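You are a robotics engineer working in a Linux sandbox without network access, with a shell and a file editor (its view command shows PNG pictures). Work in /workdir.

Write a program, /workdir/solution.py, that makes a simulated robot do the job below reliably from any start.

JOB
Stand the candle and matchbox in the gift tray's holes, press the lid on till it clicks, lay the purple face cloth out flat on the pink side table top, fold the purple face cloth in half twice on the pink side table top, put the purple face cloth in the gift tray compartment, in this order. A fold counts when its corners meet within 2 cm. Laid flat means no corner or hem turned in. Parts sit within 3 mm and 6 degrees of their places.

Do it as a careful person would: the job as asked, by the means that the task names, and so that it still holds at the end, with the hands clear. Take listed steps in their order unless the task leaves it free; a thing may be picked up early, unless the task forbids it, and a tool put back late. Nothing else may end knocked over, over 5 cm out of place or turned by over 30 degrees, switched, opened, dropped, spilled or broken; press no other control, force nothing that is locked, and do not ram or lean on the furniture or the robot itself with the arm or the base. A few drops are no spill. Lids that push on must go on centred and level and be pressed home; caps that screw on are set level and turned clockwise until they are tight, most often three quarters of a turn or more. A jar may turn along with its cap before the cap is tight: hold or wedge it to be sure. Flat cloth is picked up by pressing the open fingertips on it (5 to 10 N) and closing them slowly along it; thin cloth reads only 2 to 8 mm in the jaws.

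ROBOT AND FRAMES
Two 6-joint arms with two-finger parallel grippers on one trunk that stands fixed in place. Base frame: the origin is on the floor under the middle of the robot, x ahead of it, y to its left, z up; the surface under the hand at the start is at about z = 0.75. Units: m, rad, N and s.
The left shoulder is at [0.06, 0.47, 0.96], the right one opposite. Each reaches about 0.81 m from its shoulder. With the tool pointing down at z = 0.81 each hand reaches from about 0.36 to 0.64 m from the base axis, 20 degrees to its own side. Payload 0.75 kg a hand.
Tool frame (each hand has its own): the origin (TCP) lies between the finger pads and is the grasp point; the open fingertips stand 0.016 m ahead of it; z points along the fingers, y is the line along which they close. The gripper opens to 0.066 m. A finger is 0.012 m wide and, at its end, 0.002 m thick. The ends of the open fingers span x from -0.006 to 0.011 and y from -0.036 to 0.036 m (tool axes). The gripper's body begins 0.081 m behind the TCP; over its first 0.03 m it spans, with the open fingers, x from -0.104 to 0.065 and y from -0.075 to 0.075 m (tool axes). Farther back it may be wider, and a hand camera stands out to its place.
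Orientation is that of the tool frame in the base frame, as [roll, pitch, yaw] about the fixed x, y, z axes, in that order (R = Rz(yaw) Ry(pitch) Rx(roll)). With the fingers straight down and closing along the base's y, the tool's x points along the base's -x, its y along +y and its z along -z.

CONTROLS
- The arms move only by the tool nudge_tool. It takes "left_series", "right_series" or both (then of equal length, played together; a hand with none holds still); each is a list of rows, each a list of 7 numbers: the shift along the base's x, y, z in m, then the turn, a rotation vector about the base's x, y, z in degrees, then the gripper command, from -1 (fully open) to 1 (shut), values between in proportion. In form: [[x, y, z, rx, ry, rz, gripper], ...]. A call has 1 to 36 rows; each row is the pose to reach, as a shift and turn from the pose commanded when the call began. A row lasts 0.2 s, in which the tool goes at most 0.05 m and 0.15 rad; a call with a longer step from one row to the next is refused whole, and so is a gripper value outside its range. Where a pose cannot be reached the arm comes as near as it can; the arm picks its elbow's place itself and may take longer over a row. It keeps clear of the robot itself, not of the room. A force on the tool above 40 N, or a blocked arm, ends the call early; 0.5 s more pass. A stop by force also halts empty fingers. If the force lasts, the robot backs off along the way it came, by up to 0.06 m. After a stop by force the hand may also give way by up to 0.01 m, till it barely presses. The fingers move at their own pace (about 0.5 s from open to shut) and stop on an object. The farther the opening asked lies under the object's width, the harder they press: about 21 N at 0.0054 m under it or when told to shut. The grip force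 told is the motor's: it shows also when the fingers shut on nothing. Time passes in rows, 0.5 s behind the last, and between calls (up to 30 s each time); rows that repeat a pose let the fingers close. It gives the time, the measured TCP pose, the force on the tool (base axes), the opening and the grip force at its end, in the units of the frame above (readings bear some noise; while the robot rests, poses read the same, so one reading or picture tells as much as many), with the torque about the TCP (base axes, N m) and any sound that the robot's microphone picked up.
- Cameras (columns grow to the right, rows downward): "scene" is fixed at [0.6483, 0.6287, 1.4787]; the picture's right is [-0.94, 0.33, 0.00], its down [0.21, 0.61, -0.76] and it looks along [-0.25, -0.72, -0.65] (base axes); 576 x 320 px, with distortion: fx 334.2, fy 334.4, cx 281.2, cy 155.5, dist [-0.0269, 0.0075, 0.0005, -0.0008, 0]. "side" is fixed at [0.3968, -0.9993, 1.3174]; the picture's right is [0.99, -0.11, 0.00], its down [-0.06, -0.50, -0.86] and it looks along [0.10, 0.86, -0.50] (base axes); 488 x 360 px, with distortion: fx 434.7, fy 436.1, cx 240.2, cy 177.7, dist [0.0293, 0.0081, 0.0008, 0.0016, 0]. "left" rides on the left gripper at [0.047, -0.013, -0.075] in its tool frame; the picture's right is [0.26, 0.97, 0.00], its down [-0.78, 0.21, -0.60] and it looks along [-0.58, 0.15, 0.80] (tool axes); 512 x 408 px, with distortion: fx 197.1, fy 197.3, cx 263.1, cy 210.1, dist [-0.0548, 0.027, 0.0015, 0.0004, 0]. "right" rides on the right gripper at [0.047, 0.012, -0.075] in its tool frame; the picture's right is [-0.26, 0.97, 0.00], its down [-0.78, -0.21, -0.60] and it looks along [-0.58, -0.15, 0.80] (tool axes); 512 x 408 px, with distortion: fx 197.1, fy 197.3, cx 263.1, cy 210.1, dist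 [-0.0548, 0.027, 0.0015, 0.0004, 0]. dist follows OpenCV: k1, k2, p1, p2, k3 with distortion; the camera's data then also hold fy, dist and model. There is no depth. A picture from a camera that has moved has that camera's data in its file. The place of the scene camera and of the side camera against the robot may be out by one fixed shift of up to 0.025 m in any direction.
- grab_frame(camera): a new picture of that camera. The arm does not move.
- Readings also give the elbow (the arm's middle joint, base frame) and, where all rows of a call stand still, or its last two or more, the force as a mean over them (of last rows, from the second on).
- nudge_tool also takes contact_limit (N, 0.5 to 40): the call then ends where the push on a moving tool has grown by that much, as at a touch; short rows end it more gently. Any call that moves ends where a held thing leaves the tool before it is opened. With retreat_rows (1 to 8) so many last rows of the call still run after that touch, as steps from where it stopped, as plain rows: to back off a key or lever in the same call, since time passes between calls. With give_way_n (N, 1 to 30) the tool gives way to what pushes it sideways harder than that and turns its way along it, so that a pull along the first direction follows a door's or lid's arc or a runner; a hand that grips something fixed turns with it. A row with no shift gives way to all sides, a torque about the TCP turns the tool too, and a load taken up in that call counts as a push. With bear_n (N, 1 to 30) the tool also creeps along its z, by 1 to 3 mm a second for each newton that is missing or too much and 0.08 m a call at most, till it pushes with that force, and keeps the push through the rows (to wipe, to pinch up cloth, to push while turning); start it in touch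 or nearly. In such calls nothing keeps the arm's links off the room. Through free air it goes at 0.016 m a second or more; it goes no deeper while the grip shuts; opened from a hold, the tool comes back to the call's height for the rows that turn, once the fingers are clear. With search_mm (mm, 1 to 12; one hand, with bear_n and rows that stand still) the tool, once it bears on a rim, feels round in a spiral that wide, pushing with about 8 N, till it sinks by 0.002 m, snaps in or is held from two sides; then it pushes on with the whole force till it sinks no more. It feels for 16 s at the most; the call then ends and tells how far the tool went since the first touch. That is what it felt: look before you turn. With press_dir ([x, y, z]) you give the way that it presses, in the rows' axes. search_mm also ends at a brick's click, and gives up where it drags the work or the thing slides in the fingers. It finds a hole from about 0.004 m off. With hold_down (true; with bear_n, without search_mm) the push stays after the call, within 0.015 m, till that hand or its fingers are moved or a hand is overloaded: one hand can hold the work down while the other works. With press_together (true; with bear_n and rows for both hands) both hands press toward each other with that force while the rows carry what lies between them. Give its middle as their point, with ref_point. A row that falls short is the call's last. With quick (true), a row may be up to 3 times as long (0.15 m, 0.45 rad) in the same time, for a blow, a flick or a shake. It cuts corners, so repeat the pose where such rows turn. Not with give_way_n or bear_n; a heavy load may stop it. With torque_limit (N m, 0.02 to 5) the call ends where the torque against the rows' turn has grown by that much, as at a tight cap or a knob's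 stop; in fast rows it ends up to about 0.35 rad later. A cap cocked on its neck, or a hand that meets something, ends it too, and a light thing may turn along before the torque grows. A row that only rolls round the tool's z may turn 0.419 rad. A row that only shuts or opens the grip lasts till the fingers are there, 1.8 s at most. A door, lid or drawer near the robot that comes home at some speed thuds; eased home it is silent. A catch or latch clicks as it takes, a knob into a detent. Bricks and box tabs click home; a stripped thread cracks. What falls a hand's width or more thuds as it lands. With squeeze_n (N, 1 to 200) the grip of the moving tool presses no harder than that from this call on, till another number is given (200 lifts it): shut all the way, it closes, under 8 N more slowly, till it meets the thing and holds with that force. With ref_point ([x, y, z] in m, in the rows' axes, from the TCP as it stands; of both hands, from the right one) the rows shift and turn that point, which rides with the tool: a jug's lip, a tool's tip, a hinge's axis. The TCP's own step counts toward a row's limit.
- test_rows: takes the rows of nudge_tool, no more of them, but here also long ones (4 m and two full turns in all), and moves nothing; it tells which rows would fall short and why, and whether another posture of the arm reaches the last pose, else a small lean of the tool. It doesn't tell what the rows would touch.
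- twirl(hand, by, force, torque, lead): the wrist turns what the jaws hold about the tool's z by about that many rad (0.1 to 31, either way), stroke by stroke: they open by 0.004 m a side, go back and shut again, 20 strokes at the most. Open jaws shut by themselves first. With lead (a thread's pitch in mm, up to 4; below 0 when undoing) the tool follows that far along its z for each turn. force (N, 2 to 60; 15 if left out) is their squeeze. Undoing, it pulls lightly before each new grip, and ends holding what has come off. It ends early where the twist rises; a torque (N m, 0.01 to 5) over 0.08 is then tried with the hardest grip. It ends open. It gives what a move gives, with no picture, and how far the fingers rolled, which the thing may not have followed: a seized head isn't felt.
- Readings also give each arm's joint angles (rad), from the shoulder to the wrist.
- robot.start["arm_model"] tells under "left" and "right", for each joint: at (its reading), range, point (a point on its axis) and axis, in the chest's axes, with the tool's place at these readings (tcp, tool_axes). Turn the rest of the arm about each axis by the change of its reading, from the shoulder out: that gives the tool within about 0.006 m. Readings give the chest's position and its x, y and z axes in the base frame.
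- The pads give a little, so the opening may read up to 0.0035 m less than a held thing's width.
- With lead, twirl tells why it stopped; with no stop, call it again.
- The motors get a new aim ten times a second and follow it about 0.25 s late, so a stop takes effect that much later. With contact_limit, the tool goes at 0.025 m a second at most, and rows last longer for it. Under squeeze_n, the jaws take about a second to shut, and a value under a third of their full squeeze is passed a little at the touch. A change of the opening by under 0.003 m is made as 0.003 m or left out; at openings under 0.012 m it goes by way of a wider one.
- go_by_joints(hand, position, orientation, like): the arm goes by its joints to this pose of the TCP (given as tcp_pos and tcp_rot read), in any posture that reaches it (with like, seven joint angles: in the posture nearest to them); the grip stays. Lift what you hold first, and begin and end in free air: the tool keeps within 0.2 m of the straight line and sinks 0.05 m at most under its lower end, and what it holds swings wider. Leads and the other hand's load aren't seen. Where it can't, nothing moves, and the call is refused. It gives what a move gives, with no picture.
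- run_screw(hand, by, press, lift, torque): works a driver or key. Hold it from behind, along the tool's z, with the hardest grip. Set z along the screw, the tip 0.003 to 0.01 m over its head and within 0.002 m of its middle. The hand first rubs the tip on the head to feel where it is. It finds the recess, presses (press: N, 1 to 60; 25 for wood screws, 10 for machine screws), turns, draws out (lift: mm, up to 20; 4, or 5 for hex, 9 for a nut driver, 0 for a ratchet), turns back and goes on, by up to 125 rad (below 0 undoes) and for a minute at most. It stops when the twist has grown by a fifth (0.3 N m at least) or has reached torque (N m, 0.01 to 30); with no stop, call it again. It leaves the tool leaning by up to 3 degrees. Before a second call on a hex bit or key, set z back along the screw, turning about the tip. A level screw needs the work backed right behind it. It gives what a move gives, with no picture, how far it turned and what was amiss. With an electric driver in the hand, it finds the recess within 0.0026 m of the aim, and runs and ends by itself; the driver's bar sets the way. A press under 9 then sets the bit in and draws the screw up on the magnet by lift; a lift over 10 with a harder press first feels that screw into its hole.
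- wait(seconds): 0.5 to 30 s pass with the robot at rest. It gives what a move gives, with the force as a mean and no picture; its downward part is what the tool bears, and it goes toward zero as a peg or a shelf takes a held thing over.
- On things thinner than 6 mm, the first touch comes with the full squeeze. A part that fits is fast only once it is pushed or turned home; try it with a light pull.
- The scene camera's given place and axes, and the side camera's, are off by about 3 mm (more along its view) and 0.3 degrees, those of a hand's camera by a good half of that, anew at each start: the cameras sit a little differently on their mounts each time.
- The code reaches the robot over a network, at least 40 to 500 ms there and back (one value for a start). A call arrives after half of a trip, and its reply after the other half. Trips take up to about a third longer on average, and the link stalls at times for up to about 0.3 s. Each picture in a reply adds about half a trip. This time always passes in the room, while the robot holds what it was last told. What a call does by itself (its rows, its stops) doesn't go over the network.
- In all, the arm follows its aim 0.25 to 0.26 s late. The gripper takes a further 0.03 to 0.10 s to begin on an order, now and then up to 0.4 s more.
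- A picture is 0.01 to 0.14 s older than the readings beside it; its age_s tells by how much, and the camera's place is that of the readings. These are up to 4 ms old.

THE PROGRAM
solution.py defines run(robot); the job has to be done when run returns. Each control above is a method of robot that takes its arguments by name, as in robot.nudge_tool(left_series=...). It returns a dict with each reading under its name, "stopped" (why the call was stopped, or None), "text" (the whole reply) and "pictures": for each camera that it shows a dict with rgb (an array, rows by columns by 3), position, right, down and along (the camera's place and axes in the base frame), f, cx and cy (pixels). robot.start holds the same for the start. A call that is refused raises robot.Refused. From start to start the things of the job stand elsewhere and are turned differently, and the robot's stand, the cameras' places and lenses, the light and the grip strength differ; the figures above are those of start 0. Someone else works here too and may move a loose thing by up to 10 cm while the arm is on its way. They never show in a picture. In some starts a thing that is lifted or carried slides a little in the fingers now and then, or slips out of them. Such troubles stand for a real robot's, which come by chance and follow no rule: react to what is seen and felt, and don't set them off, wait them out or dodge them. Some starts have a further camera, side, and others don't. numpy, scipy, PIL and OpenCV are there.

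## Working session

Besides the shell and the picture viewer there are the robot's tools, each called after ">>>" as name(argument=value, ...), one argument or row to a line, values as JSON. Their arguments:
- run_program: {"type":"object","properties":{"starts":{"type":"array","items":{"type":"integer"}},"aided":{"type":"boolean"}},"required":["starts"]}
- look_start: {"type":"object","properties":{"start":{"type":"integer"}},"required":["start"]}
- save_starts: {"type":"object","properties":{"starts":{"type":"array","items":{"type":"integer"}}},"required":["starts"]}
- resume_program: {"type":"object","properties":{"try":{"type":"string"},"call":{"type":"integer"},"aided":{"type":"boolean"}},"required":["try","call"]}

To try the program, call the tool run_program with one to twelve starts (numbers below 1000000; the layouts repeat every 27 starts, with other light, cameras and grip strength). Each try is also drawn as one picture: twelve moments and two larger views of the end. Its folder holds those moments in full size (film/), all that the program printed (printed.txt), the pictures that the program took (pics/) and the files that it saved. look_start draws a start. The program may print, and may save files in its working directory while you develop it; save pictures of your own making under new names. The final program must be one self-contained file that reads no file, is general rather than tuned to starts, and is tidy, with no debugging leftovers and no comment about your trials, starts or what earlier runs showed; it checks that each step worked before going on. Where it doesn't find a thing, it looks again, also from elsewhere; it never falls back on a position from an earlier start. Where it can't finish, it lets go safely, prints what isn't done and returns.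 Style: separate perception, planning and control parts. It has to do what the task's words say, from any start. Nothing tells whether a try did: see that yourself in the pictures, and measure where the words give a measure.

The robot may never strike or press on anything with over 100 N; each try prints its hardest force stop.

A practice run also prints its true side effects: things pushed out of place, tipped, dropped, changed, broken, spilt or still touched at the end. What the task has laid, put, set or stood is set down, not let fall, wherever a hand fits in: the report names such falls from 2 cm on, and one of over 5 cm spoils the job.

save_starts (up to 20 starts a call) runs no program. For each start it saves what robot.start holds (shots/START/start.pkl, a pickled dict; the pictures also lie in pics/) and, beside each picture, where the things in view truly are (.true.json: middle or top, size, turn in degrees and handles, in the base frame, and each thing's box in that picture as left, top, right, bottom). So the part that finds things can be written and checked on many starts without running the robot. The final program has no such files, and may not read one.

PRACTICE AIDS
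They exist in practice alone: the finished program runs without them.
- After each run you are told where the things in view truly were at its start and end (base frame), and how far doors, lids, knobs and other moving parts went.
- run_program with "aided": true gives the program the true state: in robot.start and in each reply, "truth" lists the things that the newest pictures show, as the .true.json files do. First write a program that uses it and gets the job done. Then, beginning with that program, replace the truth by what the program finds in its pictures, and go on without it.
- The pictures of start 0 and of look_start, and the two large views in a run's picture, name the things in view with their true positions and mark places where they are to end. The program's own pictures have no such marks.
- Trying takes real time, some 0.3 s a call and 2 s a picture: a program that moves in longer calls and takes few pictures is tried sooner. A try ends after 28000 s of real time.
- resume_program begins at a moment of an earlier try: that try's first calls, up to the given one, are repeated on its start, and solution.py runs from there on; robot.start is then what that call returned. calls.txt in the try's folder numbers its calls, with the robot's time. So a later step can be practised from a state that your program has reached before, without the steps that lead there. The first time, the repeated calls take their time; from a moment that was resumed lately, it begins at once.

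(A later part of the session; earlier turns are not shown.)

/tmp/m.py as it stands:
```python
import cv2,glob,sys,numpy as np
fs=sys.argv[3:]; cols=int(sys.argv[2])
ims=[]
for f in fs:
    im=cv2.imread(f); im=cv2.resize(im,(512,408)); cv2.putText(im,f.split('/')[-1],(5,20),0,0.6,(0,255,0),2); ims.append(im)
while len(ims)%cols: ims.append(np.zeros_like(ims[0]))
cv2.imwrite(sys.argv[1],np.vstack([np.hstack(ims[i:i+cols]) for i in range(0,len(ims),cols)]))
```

>>> run_program(
  starts=[155,156,157,158,159,160,161,162,163,164,165,166],
)

```text
start 155: the program ran to its end; ended at 380 s after 231 calls; force stops 0; side effects: none; picture: runs/043_start155/film.png
truly, at the start (base frame, m): lavender tin candle middle [0.539, -0.08, 0.776], turned -169.0 degrees; teal matchbox middle [0.388, -0.494, 0.768], turned -29.0 degrees; gold tin lid middle [0.527, -0.295, 0.758], turned -174.0 degrees; purple face cloth middle [0.484, -0.473, 0.771], its own corners [[0.472, -0.391, 0.756], [0.439, -0.481, 0.753], [0.559, -0.587, 0.753], [0.542, -0.376, 0.754]], 32% lying open; pink side table top top [0.483, -0.058, 0.75], turned -90.0 degrees; gift tray compartment top [0.362, -0.141, 0.755], turned -90.0 degrees; green paint tube cap middle [0.607, 0.579, 0.911], turned 178.0 degrees; pink fragrance oil bottle cap middle [0.633, 0.632, 0.958], turned -90.0 degrees; dropper bottle cap middle [0.611, 0.682, 0.948], turned -90.0 degrees; pink fragrance oil bottle middle [0.633, 0.632, 0.931], turned -90.0 degrees; yellow fragrance oil bottle cap middle [0.601, 0.722, 0.962], turned -90.0 degrees; dropper bottle middle [0.611, 0.682, 0.92], turned -90.0 degrees; green paint tube middle [0.639, 0.578, 0.907], turned 178.0 degrees; yellow fragrance oil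 bottle middle [0.601, 0.722, 0.933], turned -90.0 degrees; snow globe middle [0.619, 0.475, 0.894], turned -90.0 degrees; pink glass bead middle [0.394, 0.567, 0.757], turned -50.0 degrees
truly, at the end (base frame, m): lavender tin candle middle [0.404, -0.284, 0.781], turned -175.0 degrees; teal matchbox middle [0.306, -0.284, 0.773], turned 91.0 degrees; gold tin lid middle [0.404, -0.284, 0.803], turned -163.0 degrees; purple face cloth middle [0.361, -0.148, 0.768], its own corners [[0.426, -0.072, 0.77], [0.426, -0.085, 0.764], [0.424, -0.089, 0.758], [0.421, -0.084, 0.783]], 27% lying open; pink side table top top [0.483, -0.058, 0.75], turned -90.0 degrees; gift tray compartment top [0.362, -0.145, 0.755], turned -90.0 degrees; wooden gift tray middle [0.362, -0.184, 0.762], turned -90.0 degrees; small film bag middle [0.443, 0.506, 0.752]; pink table drawer middle [0.377, 0.387, 0.675], slid to 0.0 (shut 0.0, open 0.21); steel tweezers middle [0.268, 0.592, 0.754], turned 1.0 degrees; snow globe middle [0.619, 0.475, 0.894], turned -90.0 degrees; tweezers leaf middle [0.255, 0.601, 0.755], turned to -0.0 degrees (shut 6.0, open 0.0); white thread spool middle [0.596, 0.402, 0.778], turned -90.0 degrees; boxed eraser middle [0.606, 0.356, 0.782], turned -94.0 degrees; clear craft case lid middle [0.631, 0.341, 0.82], turned to -0.0 degrees (shut 0.0, open 170.0); pink bauble middle [0.605, 0.28, 0.785], turned -90.0 degrees
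truly, parts that move: pink table drawer slides from 0 (shut) to 210 (open) mm: 0 at the start, 0 to 0 on the way, 0 at the end; tweezers leaf turns from 6 (shut) to 0 (open) degrees: -0 at the start, -0 to -0 on the way, -0 at the end; clear craft case lid turns from 0 (shut) to 170 (open) degrees: -0 at the start, -0 to -0 on the way, -0 at the end; upper organiser drawer slides from 0 (shut) to 62 (open) mm: 0 at the start, 0 to 0 on the way, 0 at the end; bright pink case lid turns from 0 (shut) to 170 (open) degrees: 0 at the start, 0 to 0 on the way, 0 at the end; pale pink case lid turns from 0 (shut) to 170 (open) degrees: 0 at the start, 0 to 0 on the way, 0 at the end

start 156: the program ran to its end; ended at 310 s after 225 calls; force stops 0; side effects: none; picture: runs/043_start156/film.png
truly, at the start (base frame, m): lavender tin candle middle [0.667, -0.186, 0.776], turned 136.0 degrees; teal matchbox middle [0.421, -0.473, 0.768], turned -77.0 degrees; gold tin lid middle [0.574, -0.276, 0.758], turned 77.0 degrees; purple face cloth middle [0.618, -0.431, 0.772], its own corners [[0.62, -0.35, 0.755], [0.569, -0.438, 0.753], [0.639, -0.57, 0.753], [0.694, -0.356, 0.756]], 33% lying open; pink side table top top [0.533, -0.058, 0.75], turned -90.0 degrees; gift tray compartment top [0.412, -0.141, 0.755], turned -90.0 degrees; wooden gift tray middle [0.412, -0.18, 0.762], turned -90.0 degrees; toy frog middle [0.702, 0.053, 0.814], turned -104.0 degrees
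truly, at the end (base frame, m): lavender tin candle middle [0.453, -0.281, 0.781], turned 137.0 degrees; teal matchbox middle [0.355, -0.281, 0.773], turned 91.0 degrees; gold tin lid middle [0.453, -0.281, 0.802], turned 78.0 degrees; purple face cloth middle [0.411, -0.138, 0.768], its own corners [[0.477, -0.073, 0.758], [0.47, -0.071, 0.764], [0.482, -0.072, 0.77], [0.481, -0.082, 0.776]], 26% lying open; pink side table top top [0.533, -0.058, 0.75], turned -90.0 degrees; gift tray compartment top [0.411, -0.143, 0.755], turned -90.0 degrees; wooden gift tray middle [0.411, -0.182, 0.762], turned -90.0 degrees; small film bag middle [0.493, 0.506, 0.752]; snow globe middle [0.669, 0.475, 0.894], turned -90.0 degrees; white thread spool middle [0.646, 0.402, 0.778], turned -90.0 degrees; boxed eraser middle [0.656, 0.356, 0.782], turned -94.0 degrees; clear craft case lid middle [0.681, 0.341, 0.82], turned to -0.0 degrees (shut 0.0, open 170.0); pink bauble middle [0.655, 0.28, 0.785], turned -90.0 degrees; teal mini stamp middle [0.663, 0.399, 0.782], turned -90.0 degrees; upper organiser drawer middle [0.666, 0.477, 0.816], slid to 0.0 (shut 0.0, open 0.062); clear craft case middle [0.694, 0.341, 0.82], turned -90.0 degrees
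truly, parts that move: clear craft case lid turns from 0 (shut) to 170 (open) degrees: -0 at the start, -0 to -0 on the way, -0 at the end; upper organiser drawer slides from 0 (shut) to 62 (open) mm: 0 at the start, 0 to 0 on the way, 0 at the end; pale pink case lid turns from 0 (shut) to 170 (open) degrees: 0 at the start, 0 to 0 on the way, 0 at the end; bright pink case lid turns from 0 (shut) to 170 (open) degrees: 0 at the start, 0 to 0 on the way, 0 at the end; pink table drawer slides from 0 (shut) to 210 (open) mm: 0 at the start, 0 to 0 on the way, 0 at the end; tweezers leaf turns from 6 (shut) to 0 (open) degrees: -0 at the start, -0 to -0 on the way, -0 at the end

start 157: the program ran to its end; ended at 1211 s after 815 calls; force stops 0; side effects: none; picture: runs/043_start157/film.png
truly, at the start (base frame, m): lavender tin candle middle [0.574, -0.143, 0.776], turned -25.0 degrees; teal matchbox middle [0.619, -0.243, 0.768], turned 100.0 degrees; gold tin lid middle [0.396, -0.371, 0.758], turned -177.0 degrees; purple face cloth middle [0.537, -0.473, 0.771], its own corners [[0.537, -0.395, 0.753], [0.484, -0.482, 0.753], [0.572, -0.611, 0.753], [0.607, -0.388, 0.754]], 33% lying open; pink side table top top [0.533, -0.058, 0.75], turned -90.0 degrees; gift tray compartment top [0.412, -0.141, 0.755], turned -90.0 degrees; wooden gift tray middle [0.412, -0.18, 0.762], turned -90.0 degrees; toy frog middle [0.702, 0.053, 0.814], turned -104.0 degrees; toy mouse middle [0.708, 0.104, 0.803], turned -104.0 degrees; toy duck middle [0.71, 0.138, 0.792], turned -98.0 degrees; toy crab middle [0.698, 0.176, 0.797], turned -98.0 degrees; toy owl middle [0.762, 0.051, 0.846], turned -104.0 degrees; toy pig middle [0.761, 0.099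, 0.847], turned -104.0 degrees; clear display stand middle [0.734, 0.126, 0.783], turned -90.0 degrees; toy lamb middle [0.698, 0.212, 0.796], turned -98.0 degrees
truly, at the end (base frame, m): lavender tin candle middle [0.454, -0.278, 0.781], turned -31.0 degrees; teal matchbox middle [0.356, -0.278, 0.773], turned 90.0 degrees; gold tin lid middle [0.454, -0.278, 0.802], turned -166.0 degrees; purple face cloth middle [0.419, -0.14, 0.768], its own corners [[0.494, -0.094, 0.771], [0.482, -0.071, 0.758], [0.483, -0.076, 0.764], [0.495, -0.083, 0.766]], 27% lying open; pink side table top top [0.533, -0.058, 0.75], turned -90.0 degrees; gift tray compartment top [0.412, -0.14, 0.755], turned -90.0 degrees; wooden gift tray middle [0.412, -0.179, 0.762], turned -90.0 degrees; small film bag middle [0.493, 0.506, 0.752]; snow globe middle [0.669, 0.475, 0.894], turned -90.0 degrees; white thread spool middle [0.646, 0.402, 0.778], turned -90.0 degrees; boxed eraser middle [0.656, 0.356, 0.782], turned -94.0 degrees; clear craft case lid middle [0.681, 0.341, 0.82], turned to -0.0 degrees (shut 0.0, open 170.0); pink bauble middle [0.655, 0.28, 0.785], turned -90.0 degrees; teal mini stamp middle [0.663, 0.399, 0.782], turned -90.0 degrees; upper organiser drawer middle [0.666, 0.477, 0.816], slid to 0.0 (shut 0.0, open 0.062); candle tin middle [0.337, 0.639, 0.763], turned -90.0 degrees
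truly, parts that move: clear craft case lid turns from 0 (shut) to 170 (open) degrees: -0 at the start, -0 to -0 on the way, -0 at the end; upper organiser drawer slides from 0 (shut) to 62 (open) mm: 0 at the start, 0 to 0 on the way, 0 at the end; bright pink case lid turns from 0 (shut) to 170 (open) degrees: 0 at the start, 0 to 0 on the way, 0 at the end; pale pink case lid turns from 0 (shut) to 170 (open) degrees: 0 at the start, 0 to 0 on the way, 0 at the end; pink table drawer slides from 0 (shut) to 210 (open) mm: 0 at the start, 0 to 0 on the way, 0 at the end; tweezers leaf turns from 6 (shut) to 0 (open) degrees: -0 at the start, -0 to -0 on the way, -0 at the end; lower organiser drawer slides from 0 (shut) to 62 (open) mm: 0 at the start, 0 to 0 on the way, 0 at the end

start 158: the program ran to its end; ended at 1115 s after 645 calls; force stops 0; side effects: none; picture: runs/043_start158/film.png
truly, at the start (base frame, m): lavender tin candle middle [0.589, -0.076, 0.776], turned 167.0 degrees; teal matchbox middle [0.372, -0.411, 0.768], turned 11.0 degrees; gold tin lid middle [0.41, -0.492, 0.758], turned 53.0 degrees; purple face cloth middle [0.604, -0.504, 0.771], its own corners [[0.591, -0.429, 0.753], [0.551, -0.522, 0.753], [0.65, -0.639, 0.753], [0.669, -0.407, 0.755]], 35% lying open; pink side table top top [0.533, -0.058, 0.75], turned -90.0 degrees; gift tray compartment top [0.412, -0.141, 0.755], turned -90.0 degrees; pink glass bead middle [0.444, 0.567, 0.757], turned -50.0 degrees; curled wax shaving middle [0.405, 0.567, 0.751], turned 0.0 degrees; curled wax shaving middle [0.415, 0.586, 0.751], turned 45.0 degrees; curled wax shaving middle [0.419, 0.566, 0.751], turned 38.0 degrees; curled wax shaving middle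 [0.421, 0.58, 0.751], turned 47.0 degrees; curled wax shaving middle [0.388, 0.568, 0.751], turned 105.0 degrees; curled wax shaving middle [0.413, 0.597, 0.751], turned 50.0 degrees; curled wax shaving middle [0.379, 0.568, 0.751], turned 81.0 degrees; curled wax shaving middle [0.377, 0.579, 0.751], turned -2.0 degrees; curled wax shaving middle [0.41, 0.611, 0.751], turned 33.0 degrees
truly, at the end (base frame, m): lavender tin candle middle [0.453, -0.278, 0.781], turned 156.0 degrees; teal matchbox middle [0.355, -0.278, 0.773], turned 91.0 degrees; gold tin lid middle [0.453, -0.278, 0.802], turned 86.0 degrees; purple face cloth middle [0.408, -0.134, 0.768], its own corners [[0.465, -0.062, 0.763], [0.469, -0.065, 0.759], [0.475, -0.074, 0.778], [0.472, -0.06, 0.766]], 26% lying open; pink side table top top [0.533, -0.058, 0.75], turned -90.0 degrees; gift tray compartment top [0.411, -0.14, 0.755], turned -90.0 degrees; wooden gift tray middle [0.411, -0.179, 0.762], turned -90.0 degrees; small film bag middle [0.493, 0.506, 0.752]; steel tweezers middle [0.318, 0.592, 0.754], turned 1.0 degrees; snow globe middle [0.669, 0.475, 0.894], turned -90.0 degrees; tweezers leaf middle [0.305, 0.601, 0.755], turned to -0.0 degrees (shut 6.0, open 0.0); white thread spool middle [0.646, 0.402, 0.778], turned -90.0 degrees; boxed eraser middle [0.656, 0.356, 0.782], turned -94.0 degrees; clear craft case lid middle [0.681, 0.341, 0.82], turned to -0.0 degrees (shut 0.0, open 170.0); pink bauble middle [0.655, 0.28, 0.785], turned -90.0 degrees; teal mini stamp middle [0.663, 0.399, 0.782], turned -90.0 degrees
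truly, parts that move: tweezers leaf turns from 6 (shut) to 0 (open) degrees: -0 at the start, -0 to -0 on the way, -0 at the end; clear craft case lid turns from 0 (shut) to 170 (open) degrees: -0 at the start, -0 to -0 on the way, -0 at the end; upper organiser drawer slides from 0 (shut) to 62 (open) mm: 0 at the start, 0 to 0 on the way, 0 at the end; bright pink case lid turns from 0 (shut) to 170 (open) degrees: 0 at the start, 0 to 0 on the way, 0 at the end; pale pink case lid turns from 0 (shut) to 170 (open) degrees: 0 at the start, 0 to 0 on the way, 0 at the end; pink table drawer slides from 0 (shut) to 210 (open) mm: 0 at the start, 0 to 0 on the way, 0 at the end

start 159: the program ran to its end; ended at 514 s after 297 calls; force stops 0; side effects: none; picture: runs/043_start159/film.png
truly, at the start (base frame, m): lavender tin candle middle [0.663, -0.263, 0.776], turned -5.0 degrees; teal matchbox middle [0.351, -0.375, 0.768], turned -17.0 degrees; gold tin lid middle [0.609, -0.164, 0.758], turned 172.0 degrees; purple face cloth middle [0.567, -0.482, 0.773], its own corners [[0.568, -0.404, 0.756], [0.523, -0.492, 0.753], [0.6, -0.618, 0.753], [0.642, -0.401, 0.754]], 32% lying open; pink side table top top [0.533, -0.058, 0.75], turned -90.0 degrees; gift tray compartment top [0.412, -0.141, 0.755], turned -90.0 degrees; wooden gift tray middle [0.412, -0.18, 0.762], turned -90.0 degrees; toy frog middle [0.702, 0.053, 0.814], turned -104.0 degrees; toy mouse middle [0.708, 0.104, 0.803], turned -104.0 degrees; toy duck middle [0.71, 0.138, 0.792], turned -98.0 degrees; toy crab middle [0.698, 0.176, 0.797], turned -98.0 degrees; toy owl middle [0.762, 0.051, 0.846], turned -104.0 degrees; toy pig middle [0.761, 0.099, 0.847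], turned -104.0 degrees; toy lamb middle [0.698, 0.212, 0.796], turned -98.0 degrees; clear display stand middle [0.734, 0.126, 0.783], turned -90.0 degrees; pink bauble middle [0.655, 0.28, 0.785], turned -90.0 degrees
truly, at the end (base frame, m): lavender tin candle middle [0.454, -0.28, 0.781], turned 3.0 degrees; teal matchbox middle [0.356, -0.28, 0.773], turned 90.0 degrees; gold tin lid middle [0.454, -0.28, 0.803], turned 168.0 degrees; purple face cloth middle [0.412, -0.136, 0.768], its own corners [[0.478, -0.067, 0.773], [0.473, -0.069, 0.766], [0.478, -0.068, 0.758], [0.477, -0.08, 0.777]], 25% lying open; pink side table top top [0.533, -0.058, 0.75], turned -90.0 degrees; gift tray compartment top [0.412, -0.142, 0.755], turned -90.0 degrees; wooden gift tray middle [0.412, -0.181, 0.762], turned -90.0 degrees; small film bag middle [0.494, 0.506, 0.752]; pink table drawer middle [0.427, 0.387, 0.675], slid to 0.0 (shut 0.0, open 0.21); steel tweezers middle [0.318, 0.592, 0.754], turned 1.0 degrees; tweezers leaf middle [0.305, 0.6, 0.755], turned to -0.0 degrees (shut 6.0, open 0.0); snow globe middle [0.67, 0.475, 0.894], turned -90.0 degrees; white thread spool middle [0.647, 0.402, 0.778], turned -90.0 degrees; boxed eraser middle [0.656, 0.356, 0.782], turned -94.0 degrees; clear craft case lid middle [0.681, 0.341, 0.82], turned to -0.0 degrees (shut 0.0, open 170.0); pink bauble middle [0.655, 0.28, 0.785], turned -90.0 degrees
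truly, parts that move: pink table drawer slides from 0 (shut) to 210 (open) mm: 0 at the start, 0 to 0 on the way, 0 at the end; tweezers leaf turns from 6 (shut) to 0 (open) degrees: -0 at the start, -0 to -0 on the way, -0 at the end; clear craft case lid turns from 0 (shut) to 170 (open) degrees: -0 at the start, -0 to -0 on the way, -0 at the end; upper organiser drawer slides from 0 (shut) to 62 (open) mm: 0 at the start, 0 to 0 on the way, 0 at the end; bright pink case lid turns from 0 (shut) to 170 (open) degrees: 0 at the start, 0 to 0 on the way, 0 at the end; pale pink case lid turns from 0 (shut) to 170 (open) degrees: 0 at the start, 0 to 0 on the way, 0 at the end

start 160: the program ran to its end; ended at 982 s after 635 calls; force stops 0; side effects: none; picture: runs/043_start160/film.png
truly, at the start (base frame, m): lavender tin candle middle [0.597, -0.189, 0.776], turned 120.0 degrees; teal matchbox middle [0.394, -0.396, 0.768], turned -158.0 degrees; gold tin lid middle [0.629, -0.289, 0.758], turned 66.0 degrees; purple face cloth middle [0.594, -0.48, 0.772], its own corners [[0.576, -0.415, 0.757], [0.543, -0.512, 0.753], [0.676, -0.607, 0.753], [0.612, -0.379, 0.754]], 34% lying open; pink side table top top [0.533, -0.058, 0.75], turned -90.0 degrees; gift tray compartment top [0.412, -0.141, 0.755], turned -90.0 degrees; wooden gift tray middle [0.412, -0.18, 0.762], turned -90.0 degrees; toy frog middle [0.702, 0.053, 0.814], turned -104.0 degrees
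truly, at the end (base frame, m): lavender tin candle middle [0.457, -0.278, 0.781], turned 118.0 degrees; teal matchbox middle [0.359, -0.279, 0.773], turned -91.0 degrees; gold tin lid middle [0.457, -0.278, 0.802], turned 73.0 degrees; purple face cloth middle [0.411, -0.134, 0.768], its own corners [[0.474, -0.059, 0.773], [0.471, -0.062, 0.766], [0.468, -0.062, 0.76], [0.469, -0.073, 0.782]], 26% lying open; pink side table top top [0.533, -0.058, 0.75], turned -90.0 degrees; gift tray compartment top [0.414, -0.141, 0.755], turned -90.0 degrees; wooden gift tray middle [0.415, -0.18, 0.762], turned -90.0 degrees; small film bag middle [0.493, 0.506, 0.752]; steel tweezers middle [0.318, 0.592, 0.754], turned 1.0 degrees; snow globe middle [0.669, 0.475, 0.894], turned -90.0 degrees; tweezers leaf middle [0.305, 0.601, 0.755], turned to -0.0 degrees (shut 6.0, open 0.0); white thread spool middle [0.646, 0.402, 0.778], turned -90.0 degrees; boxed eraser middle [0.656, 0.356, 0.782], turned -94.0 degrees; clear craft case lid middle [0.681, 0.341, 0.82], turned to -0.0 degrees (shut 0.0, open 170.0); pink bauble middle [0.655, 0.28, 0.785], turned -90.0 degrees; teal mini stamp middle [0.663, 0.399, 0.782], turned -90.0 degrees
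truly, parts that move: tweezers leaf turns from 6 (shut) to 0 (open) degrees: -0 at the start, -0 to -0 on the way, -0 at the end; clear craft case lid turns from 0 (shut) to 170 (open) degrees: -0 at the start, -0 to -0 on the way, -0 at the end; upper organiser drawer slides from 0 (shut) to 62 (open) mm: 0 at the start, 0 to 0 on the way, 0 at the end; bright pink case lid turns from 0 (shut) to 170 (open) degrees: 0 at the start, 0 to 0 on the way, 0 at the end; pale pink case lid turns from 0 (shut) to 170 (open) degrees: 0 at the start, 0 to 0 on the way, 0 at the end; lower organiser drawer slides from 0 (shut) to 62 (open) mm: 0 at the start, 0 to 0 on the way, 0 at the end; pink table drawer slides from 0 (shut) to 210 (open) mm: 0 at the start, 0 to 0 on the way, 0 at the end

start 161: the program ran to its end; ended at 1777 s after 943 calls; force stops 0; side effects: none; picture: runs/043_start161/film.png
truly, at the start (base frame, m): lavender tin candle middle [0.622, -0.094, 0.776], turned 179.0 degrees; teal matchbox middle [0.357, -0.4, 0.768], turned 142.0 degrees; gold tin lid middle [0.587, -0.227, 0.758], turned -135.0 degrees; purple face cloth middle [0.585, -0.456, 0.772], its own corners [[0.612, -0.383, 0.755], [0.532, -0.446, 0.753], [0.563, -0.596, 0.753], [0.682, -0.401, 0.754]], 33% lying open; pink side table top top [0.533, -0.058, 0.75], turned -90.0 degrees; gift tray compartment top [0.412, -0.141, 0.755], turned -90.0 degrees; curled wax shaving middle [0.413, 0.597, 0.751], turned 50.0 degrees; curled wax shaving middle [0.415, 0.586, 0.751], turned 45.0 degrees; pink glass bead middle [0.444, 0.567, 0.757], turned -50.0 degrees; curled wax shaving middle [0.41, 0.611, 0.751], turned 33.0 degrees; curled wax shaving middle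 [0.402, 0.618, 0.751], turned 21.0 degrees; curled wax shaving middle [0.377, 0.579, 0.751], turned -2.0 degrees; curled wax shaving middle [0.405, 0.567, 0.751], turned 0.0 degrees; curled wax shaving middle [0.388, 0.568, 0.751], turned 105.0 degrees; curled wax shaving middle [0.378, 0.615, 0.751], turned 53.0 degrees; curled wax shaving middle [0.379, 0.568, 0.751], turned 81.0 degrees
truly, at the end (base frame, m): lavender tin candle middle [0.455, -0.279, 0.781], turned 172.0 degrees; teal matchbox middle [0.358, -0.279, 0.773], turned -90.0 degrees; gold tin lid middle [0.455, -0.279, 0.802], turned -133.0 degrees; purple face cloth middle [0.413, -0.138, 0.768], its own corners [[0.471, -0.067, 0.765], [0.471, -0.058, 0.77], [0.476, -0.076, 0.777], [0.471, -0.068, 0.759]], 26% lying open; pink side table top top [0.533, -0.058, 0.75], turned -90.0 degrees; gift tray compartment top [0.413, -0.141, 0.755], turned -90.0 degrees; wooden gift tray middle [0.413, -0.18, 0.762], turned -90.0 degrees; small film bag middle [0.493, 0.506, 0.752]; steel tweezers middle [0.318, 0.592, 0.754], turned 1.0 degrees; snow globe middle [0.669, 0.475, 0.894], turned -90.0 degrees; white thread spool middle [0.646, 0.402, 0.778], turned -90.0 degrees; boxed eraser middle [0.656, 0.356, 0.782], turned -94.0 degrees; clear craft case lid middle [0.681, 0.341, 0.82], turned to -0.0 degrees (shut 0.0, open 170.0); pink bauble middle [0.655, 0.28, 0.785], turned -90.0 degrees; teal mini stamp middle [0.663, 0.399, 0.782], turned -90.0 degrees; upper organiser drawer middle [0.666, 0.477, 0.816], slid to 0.0 (shut 0.0, open 0.062)
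truly, parts that move: clear craft case lid turns from 0 (shut) to 170 (open) degrees: -0 at the start, -0 to -0 on the way, -0 at the end; upper organiser drawer slides from 0 (shut) to 62 (open) mm: 0 at the start, 0 to 0 on the way, 0 at the end; pale pink case lid turns from 0 (shut) to 170 (open) degrees: 0 at the start, 0 to 0 on the way, 0 at the end; bright pink case lid turns from 0 (shut) to 170 (open) degrees: 0 at the start, 0 to 0 on the way, 0 at the end; lower organiser drawer slides from 0 (shut) to 62 (open) mm: 0 at the start, 0 to 0 on the way, 0 at the end; tweezers leaf turns from 6 (shut) to 0 (open) degrees: -0 at the start, -0 to -0 on the way, -0 at the end; pink table drawer slides from 0 (shut) to 210 (open) mm: 0 at the start, 0 to 0 on the way, 0 at the end

start 162: the program ran to its end; ended at 321 s after 209 calls; force stops 0; side effects: none; picture: runs/043_start162/film.png
truly, at the start (base frame, m): lavender tin candle middle [0.584, -0.228, 0.776], turned -41.0 degrees; teal matchbox middle [0.33, -0.478, 0.768], turned 66.0 degrees; gold tin lid middle [0.432, -0.414, 0.758], turned -152.0 degrees; purple face cloth middle [0.615, -0.498, 0.77], its own corners [[0.635, -0.425, 0.756], [0.559, -0.487, 0.753], [0.598, -0.641, 0.753], [0.712, -0.435, 0.754]], 36% lying open; pink side table top top [0.533, -0.058, 0.75], turned -90.0 degrees; gift tray compartment top [0.412, -0.141, 0.755], turned -90.0 degrees; wooden gift tray middle [0.412, -0.18, 0.762], turned -90.0 degrees; toy frog middle [0.702, 0.053, 0.814], turned -104.0 degrees; toy mouse middle [0.708, 0.104, 0.803], turned -104.0 degrees; toy duck middle [0.71, 0.138, 0.792], turned -98.0 degrees; toy crab middle [0.698, 0.176, 0.797], turned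 -98.0 degrees; toy owl middle [0.762, 0.051, 0.846], turned -104.0 degrees; toy pig middle [0.761, 0.099, 0.847], turned -104.0 degrees; toy lamb middle [0.698, 0.212, 0.796], turned -98.0 degrees; clear display stand middle [0.734, 0.126, 0.783], turned -90.0 degrees; pink bauble middle [0.655, 0.28, 0.785], turned -90.0 degrees
truly, at the end (base frame, m): lavender tin candle middle [0.456, -0.278, 0.781], turned -38.0 degrees; teal matchbox middle [0.359, -0.279, 0.773], turned 90.0 degrees; gold tin lid middle [0.456, -0.278, 0.802], turned -134.0 degrees; purple face cloth middle [0.412, -0.134, 0.768], its own corners [[0.475, -0.064, 0.77], [0.472, -0.061, 0.765], [0.473, -0.061, 0.759], [0.474, -0.076, 0.778]], 26% lying open; pink side table top top [0.533, -0.058, 0.75], turned -90.0 degrees; gift tray compartment top [0.414, -0.14, 0.755], turned -90.0 degrees; wooden gift tray middle [0.414, -0.179, 0.762], turned -90.0 degrees; small film bag middle [0.493, 0.506, 0.752]; steel tweezers middle [0.318, 0.592, 0.754], turned 1.0 degrees; snow globe middle [0.669, 0.475, 0.894], turned -90.0 degrees; tweezers leaf middle [0.305, 0.601, 0.755], turned to -0.0 degrees (shut 6.0, open 0.0); white thread spool middle [0.646, 0.402, 0.778], turned -90.0 degrees; boxed eraser middle [0.656, 0.356, 0.782], turned -94.0 degrees; clear craft case lid middle [0.681, 0.341, 0.82], turned to -0.0 degrees (shut 0.0, open 170.0); pink bauble middle [0.655, 0.28, 0.785], turned -90.0 degrees; teal mini stamp middle [0.663, 0.399, 0.782], turned -90.0 degrees
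truly, parts that move: tweezers leaf turns from 6 (shut) to 0 (open) degrees: -0 at the start, -0 to -0 on the way, -0 at the end; clear craft case lid turns from 0 (shut) to 170 (open) degrees: -0 at the start, -0 to -0 on the way, -0 at the end; upper organiser drawer slides from 0 (shut) to 62 (open) mm: 0 at the start, 0 to 0 on the way, 0 at the end; bright pink case lid turns from 0 (shut) to 170 (open) degrees: 0 at the start, 0 to 0 on the way, 0 at the end; pale pink case lid turns from 0 (shut) to 170 (open) degrees: 0 at the start, 0 to 0 on the way, 0 at the end; pink table drawer slides from 0 (shut) to 210 (open) mm: 0 at the start, 0 to 0 on the way, 0 at the end

start 163: the program ran to its end; ended at 735 s after 479 calls; force stops 0; side effects: none; picture: runs/043_start163/film.png
truly, at the start (base frame, m): lavender tin candle middle [0.589, -0.046, 0.776], turned 149.0 degrees; teal matchbox middle [0.445, -0.405, 0.768], turned -145.0 degrees; gold tin lid middle [0.367, -0.4, 0.758], turned 74.0 degrees; purple face cloth middle [0.598, -0.505, 0.77], its own corners [[0.608, -0.43, 0.754], [0.541, -0.504, 0.753], [0.599, -0.648, 0.753], [0.687, -0.429, 0.754]], 34% lying open; pink side table top top [0.533, -0.058, 0.75], turned -90.0 degrees; gift tray compartment top [0.412, -0.141, 0.755], turned -90.0 degrees; pink glass bead middle [0.444, 0.567, 0.757], turned -50.0 degrees; curled wax shaving middle [0.415, 0.586, 0.751], turned 45.0 degrees; curled wax shaving middle [0.405, 0.567, 0.751], turned 0.0 degrees; curled wax shaving middle [0.421, 0.58, 0.751], turned 47.0 degrees; curled wax shaving middle [0.419, 0.566, 0.751], turned 38.0 degrees; curled wax shaving middle [0.413, 0.596, 0.751], turned 50.0 degrees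; curled wax shaving middle [0.388, 0.568, 0.751], turned 105.0 degrees; curled wax shaving middle [0.378, 0.579, 0.751], turned -2.0 degrees; curled wax shaving middle [0.379, 0.568, 0.751], turned 81.0 degrees; green resin bow middle [0.444, 0.593, 0.752], turned -110.0 degrees
truly, at the end (base frame, m): lavender tin candle middle [0.453, -0.278, 0.781], turned 136.0 degrees; teal matchbox middle [0.355, -0.278, 0.773], turned -90.0 degrees; gold tin lid middle [0.453, -0.278, 0.802], turned 88.0 degrees; purple face cloth middle [0.409, -0.133, 0.768], its own corners [[0.464, -0.057, 0.766], [0.467, -0.054, 0.773], [0.467, -0.072, 0.776], [0.46, -0.058, 0.758]], 26% lying open; pink side table top top [0.533, -0.058, 0.75], turned -90.0 degrees; gift tray compartment top [0.411, -0.14, 0.755], turned -90.0 degrees; wooden gift tray middle [0.411, -0.179, 0.762], turned -90.0 degrees; small film bag middle [0.494, 0.506, 0.752]; snow globe middle [0.67, 0.475, 0.894], turned -90.0 degrees; steel tweezers middle [0.318, 0.592, 0.754], turned 1.0 degrees; white thread spool middle [0.647, 0.402, 0.778], turned -90.0 degrees; tweezers leaf middle [0.305, 0.6, 0.755], turned to -0.0 degrees (shut 6.0, open 0.0); boxed eraser middle [0.656, 0.356, 0.782], turned -94.0 degrees; clear craft case lid middle [0.681, 0.341, 0.82], turned to -0.0 degrees (shut 0.0, open 170.0); pink bauble middle [0.655, 0.28, 0.785], turned -90.0 degrees; teal mini stamp middle [0.663, 0.399, 0.782], turned -90.0 degrees
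truly, parts that move: tweezers leaf turns from 6 (shut) to 0 (open) degrees: -0 at the start, -0 to -0 on the way, -0 at the end; clear craft case lid turns from 0 (shut) to 170 (open) degrees: -0 at the start, -0 to -0 on the way, -0 at the end; upper organiser drawer slides from 0 (shut) to 62 (open) mm: 0 at the start, 0 to 0 on the way, 0 at the end; bright pink case lid turns from 0 (shut) to 170 (open) degrees: 0 at the start, 0 to 0 on the way, 0 at the end; pale pink case lid turns from 0 (shut) to 170 (open) degrees: 0 at the start, 0 to 0 on the way, 0 at the end; pink table drawer slides from 0 (shut) to 210 (open) mm: 0 at the start, 0 to 0 on the way, 0 at the end

start 164: the program ran to its end; ended at 832 s after 528 calls; force stops 0; side effects: none; picture: runs/043_start164/film.png
truly, at the start (base frame, m): lavender tin candle middle [0.577, -0.106, 0.776], turned 156.0 degrees; teal matchbox middle [0.417, -0.405, 0.768], turned 165.0 degrees; gold tin lid middle [0.588, -0.258, 0.758], turned 160.0 degrees; purple face cloth middle [0.511, -0.474, 0.771], its own corners [[0.517, -0.407, 0.753], [0.452, -0.481, 0.753], [0.551, -0.613, 0.753], [0.572, -0.386, 0.754]], 33% lying open; pink side table top top [0.533, -0.058, 0.75], turned -90.0 degrees; gift tray compartment top [0.412, -0.141, 0.755], turned -90.0 degrees; wooden gift tray middle [0.412, -0.18, 0.762], turned -90.0 degrees; toy frog middle [0.702, 0.053, 0.814], turned -104.0 degrees
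truly, at the end (base frame, m): lavender tin candle middle [0.456, -0.279, 0.781], turned 146.0 degrees; teal matchbox middle [0.357, -0.28, 0.773], turned -90.0 degrees; gold tin lid middle [0.456, -0.279, 0.802], turned 159.0 degrees; purple face cloth middle [0.407, -0.144, 0.768], its own corners [[0.476, -0.083, 0.779], [0.469, -0.07, 0.762], [0.468, -0.08, 0.763], [0.466, -0.077, 0.758]], 27% lying open; pink side table top top [0.533, -0.058, 0.75], turned -90.0 degrees; gift tray compartment top [0.413, -0.142, 0.755], turned -90.0 degrees; wooden gift tray middle [0.413, -0.181, 0.762], turned -90.0 degrees; small film bag middle [0.494, 0.506, 0.752]; pink table drawer middle [0.427, 0.387, 0.675], slid to 0.0 (shut 0.0, open 0.21); steel tweezers middle [0.318, 0.592, 0.754], turned 1.0 degrees; snow globe middle [0.67, 0.475, 0.894], turned -90.0 degrees; tweezers leaf middle [0.305, 0.6, 0.755], turned to -0.0 degrees (shut 6.0, open 0.0); white thread spool middle [0.647, 0.402, 0.778], turned -90.0 degrees; boxed eraser middle [0.656, 0.356, 0.782], turned -94.0 degrees; clear craft case lid middle [0.681, 0.341, 0.82], turned to -0.0 degrees (shut 0.0, open 170.0); pink bauble middle [0.655, 0.28, 0.785], turned -90.0 degrees
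truly, parts that move: pink table drawer slides from 0 (shut) to 210 (open) mm: 0 at the start, 0 to 0 on the way, 0 at the end; tweezers leaf turns from 6 (shut) to 0 (open) degrees: -0 at the start, -0 to -0 on the way, -0 at the end; clear craft case lid turns from 0 (shut) to 170 (open) degrees: -0 at the start, -0 to -0 on the way, -0 at the end; bright pink case lid turns from 0 (shut) to 170 (open) degrees: 0 at the start, 0 to 0 on the way, 0 at the end; pale pink case lid turns from 0 (shut) to 170 (open) degrees: 0 at the start, 0 to 0 on the way, 0 at the end

start 165: the program ran to its end; ended at 1312 s after 738 calls; force stops 0; side effects: none; picture: runs/043_start165/film.png
truly, at the start (base frame, m): lavender tin candle middle [0.609, -0.122, 0.776], turned 155.0 degrees; teal matchbox middle [0.446, -0.404, 0.768], turned 56.0 degrees; gold tin lid middle [0.616, -0.286, 0.758], turned 146.0 degrees; purple face cloth middle [0.622, -0.488, 0.771], its own corners [[0.595, -0.413, 0.756], [0.572, -0.511, 0.753], [0.69, -0.614, 0.753], [0.663, -0.389, 0.754]], 33% lying open; pink side table top top [0.533, -0.058, 0.75], turned -90.0 degrees; gift tray compartment top [0.412, -0.141, 0.755], turned -90.0 degrees; wooden gift tray middle [0.412, -0.18, 0.762], turned -90.0 degrees; toy frog middle [0.702, 0.053, 0.814], turned -104.0 degrees
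truly, at the end (base frame, m): lavender tin candle middle [0.456, -0.277, 0.781], turned 149.0 degrees; teal matchbox middle [0.358, -0.277, 0.773], turned 91.0 degrees; gold tin lid middle [0.456, -0.277, 0.802], turned 155.0 degrees; purple face cloth middle [0.412, -0.137, 0.768], its own corners [[0.476, -0.07, 0.776], [0.47, -0.067, 0.763], [0.476, -0.073, 0.765], [0.47, -0.061, 0.771]], 26% lying open; pink side table top top [0.533, -0.058, 0.75], turned -90.0 degrees; gift tray compartment top [0.414, -0.139, 0.755], turned -90.0 degrees; wooden gift tray middle [0.414, -0.178, 0.762], turned -90.0 degrees; small film bag middle [0.493, 0.506, 0.752]; pink table drawer middle [0.427, 0.387, 0.675], slid to 0.0 (shut 0.0, open 0.21); steel tweezers middle [0.318, 0.592, 0.754], turned 1.0 degrees; snow globe middle [0.669, 0.475, 0.894], turned -90.0 degrees; tweezers leaf middle [0.305, 0.601, 0.755], turned to -0.0 degrees (shut 6.0, open 0.0); white thread spool middle [0.646, 0.402, 0.778], turned -90.0 degrees; boxed eraser middle [0.656, 0.356, 0.782], turned -94.0 degrees; clear craft case lid middle [0.681, 0.341, 0.82], turned to -0.0 degrees (shut 0.0, open 170.0); pink bauble middle [0.655, 0.28, 0.785], turned -90.0 degrees
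truly, parts that move: pink table drawer slides from 0 (shut) to 210 (open) mm: 0 at the start, 0 to 0 on the way, 0 at the end; tweezers leaf turns from 6 (shut) to 0 (open) degrees: -0 at the start, -0 to -0 on the way, -0 at the end; clear craft case lid turns from 0 (shut) to 170 (open) degrees: -0 at the start, -0 to -0 on the way, -0 at the end; upper organiser drawer slides from 0 (shut) to 62 (open) mm: 0 at the start, 0 to 0 on the way, 0 at the end; bright pink case lid turns from 0 (shut) to 170 (open) degrees: 0 at the start, 0 to 0 on the way, 0 at the end; pale pink case lid turns from 0 (shut) to 170 (open) degrees: 0 at the start, 0 to 0 on the way, 0 at the end; lower organiser drawer slides from 0 (shut) to 62 (open) mm: 0 at the start, 0 to 0 on the way, 0 at the end

start 166: the program ran to its end; ended at 423 s after 272 calls; force stops 0; side effects: none; picture: runs/043_start166/film.png
truly, at the start (base frame, m): lavender tin candle middle [0.646, -0.11, 0.776], turned 77.0 degrees; teal matchbox middle [0.366, -0.434, 0.768], turned -150.0 degrees; gold tin lid middle [0.599, -0.24, 0.758], turned -166.0 degrees; purple face cloth middle [0.55, -0.515, 0.772], its own corners [[0.561, -0.436, 0.757], [0.497, -0.514, 0.753], [0.554, -0.656, 0.753], [0.638, -0.444, 0.755]], 33% lying open; pink side table top top [0.533, -0.058, 0.75], turned -90.0 degrees; gift tray compartment top [0.412, -0.141, 0.755], turned -90.0 degrees; wooden gift tray middle [0.412, -0.18, 0.762], turned -90.0 degrees; toy frog middle [0.702, 0.053, 0.814], turned -104.0 degrees
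truly, at the end (base frame, m): lavender tin candle middle [0.455, -0.278, 0.781], turned 72.0 degrees; teal matchbox middle [0.357, -0.279, 0.773], turned -89.0 degrees; gold tin lid middle [0.455, -0.278, 0.802], turned -163.0 degrees; purple face cloth middle [0.411, -0.138, 0.768], its own corners [[0.469, -0.074, 0.763], [0.477, -0.065, 0.772], [0.475, -0.074, 0.776], [0.471, -0.07, 0.758]], 26% lying open; pink side table top top [0.533, -0.058, 0.75], turned -90.0 degrees; gift tray compartment top [0.413, -0.14, 0.755], turned -90.0 degrees; wooden gift tray middle [0.413, -0.179, 0.762], turned -90.0 degrees; small film bag middle [0.493, 0.506, 0.752]; snow globe middle [0.669, 0.475, 0.894], turned -90.0 degrees; white thread spool middle [0.646, 0.402, 0.778], turned -90.0 degrees; boxed eraser middle [0.656, 0.356, 0.782], turned -94.0 degrees; clear craft case lid middle [0.681, 0.341, 0.82], turned to -0.0 degrees (shut 0.0, open 170.0); pink bauble middle [0.655, 0.28, 0.785], turned -90.0 degrees; teal mini stamp middle [0.663, 0.399, 0.782], turned -90.0 degrees; upper organiser drawer middle [0.666, 0.477, 0.816], slid to 0.0 (shut 0.0, open 0.062); clear craft case middle [0.694, 0.341, 0.82], turned -90.0 degrees
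truly, parts that move: clear craft case lid turns from 0 (shut) to 170 (open) degrees: -0 at the start, -0 to -0 on the way, -0 at the end; upper organiser drawer slides from 0 (shut) to 62 (open) mm: 0 at the start, 0 to 0 on the way, 0 at the end; pale pink case lid turns from 0 (shut) to 170 (open) degrees: 0 at the start, 0 to 0 on the way, 0 at the end; bright pink case lid turns from 0 (shut) to 170 (open) degrees: 0 at the start, 0 to 0 on the way, 0 at the end; tweezers leaf turns from 6 (shut) to 0 (open) degrees: -0 at the start, -0 to -0 on the way, -0 at the end; lower organiser drawer slides from 0 (shut) to 62 (open) mm: 0 at the start, 0 to 0 on the way, 0 at the end; pink table drawer slides from 0 (shut) to 210 (open) mm: 0 at the start, 0 to 0 on the way, 0 at the end
```

```bash
cd /workdir; cat runs/043_start1*/printed.txt; python3 - <<'E'
import numpy as np
from scipy.spatial.distance import pdist
C={155:[[0.426,-0.072,0.77],[0.426,-0.085,0.764],[0.424,-0.089,0.758],[0.421,-0.084,0.783]],
156:[[0.477,-0.073,0.758],[0.47,-0.071,0.764],[0.482,-0.072,0.77],[0.481,-0.082,0.776]],
157:[[0.494,-0.094,0.771],[0.482,-0.071,0.758],[0.483,-0.076,0.764],[0.495,-0.083,0.766]],
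158:[[0.465,-0.062,0.763],[0.469,-0.065,0.759],[0.475,-0.074,0.778],[0.472,-0.06,0.766]],
159:[[0.478,-0.067,0.773],[0.473,-0.069,0.766],[0.478,-0.068,0.758],[0.477,-0.08,0.777]],
160:[[0.474,-0.059,0.773],[0.471,-0.062,0.766],[0.468,-0.062,0.76],[0.469,-0.073,0.782]],
161:[[0.471,-0.067,0.765],[0.471,-0.058,0.77],[0.476,-0.076,0.777],[0.471,-0.068,0.759]],
162:[[0.475,-0.064,0.77],[0.472,-0.061,0.765],[0.473,-0.061,0.759],[0.474,-0.076,0.778]],
163:[[0.464,-0.057,0.766],[0.467,-0.054,0.773],[0.467,-0.072,0.776],[0.46,-0.058,0.758]],
164:[[0.476,-0.083,0.779],[0.469,-0.07,0.762],[0.468,-0.08,0.763],[0.466,-0.077,0.758]],
165:[[0.476,-0.07,0.776],[0.47,-0.067,0.763],[0.476,-0.073,0.765],[0.47,-0.061,0.771]],
166:[[0.469,-0.074,0.763],[0.477,-0.065,0.772],[0.475,-0.074,0.776],[0.471,-0.07,0.758]]}
for n,c in C.items():
    c=np.array(c); print(n,'xy %.1f'%(1e3*pdist(c[:,:2]).max()),'3d %.1f'%(1e3*pdist(c).max()))
E
for n in 155 156 157 158 159 160 161 162 163 164 165 166; do echo $n $(grep go_by runs/043_start$n/calls.txt | awk '{print $1}' | tr '\n' ' ') / $(wc -l < runs/043_start$n/calls.txt); done; python3 /tmp/m.py /tmp/a157.png 4 $(ls runs/043_start157/pics/*t.png | sort -V | tail -12)
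```

```text
155 xy 17.1 3d 25.7
156 xy 15.6 3d 20.5
157 xy 25.9 3d 29.0
158 xy 15.6 3d 21.9
159 xy 13.0 3d 22.5
160 xy 14.9 3d 24.6
161 xy 18.7 3d 20.3
162 xy 15.1 3d 24.2
163 xy 18.0 3d 23.9
164 xy 14.8 3d 24.0
165 xy 13.4 3d 14.7
166 xy 12.0 3d 18.9
155 201 209 / 231
156 195 203 / 225
157 533 541 648 656 785 793 / 815
158 205 213 615 623 / 645
159 267 275 / 297
160 231 239 359 367 476 484 605 613 / 635
161 365 373 527 535 913 921 / 943
162 179 187 / 209
163 224 232 449 457 / 479
164 199 207 405 413 498 506 / 528
165 206 214 322 330 439 447 708 716 / 738
166 242 250 / 272
```

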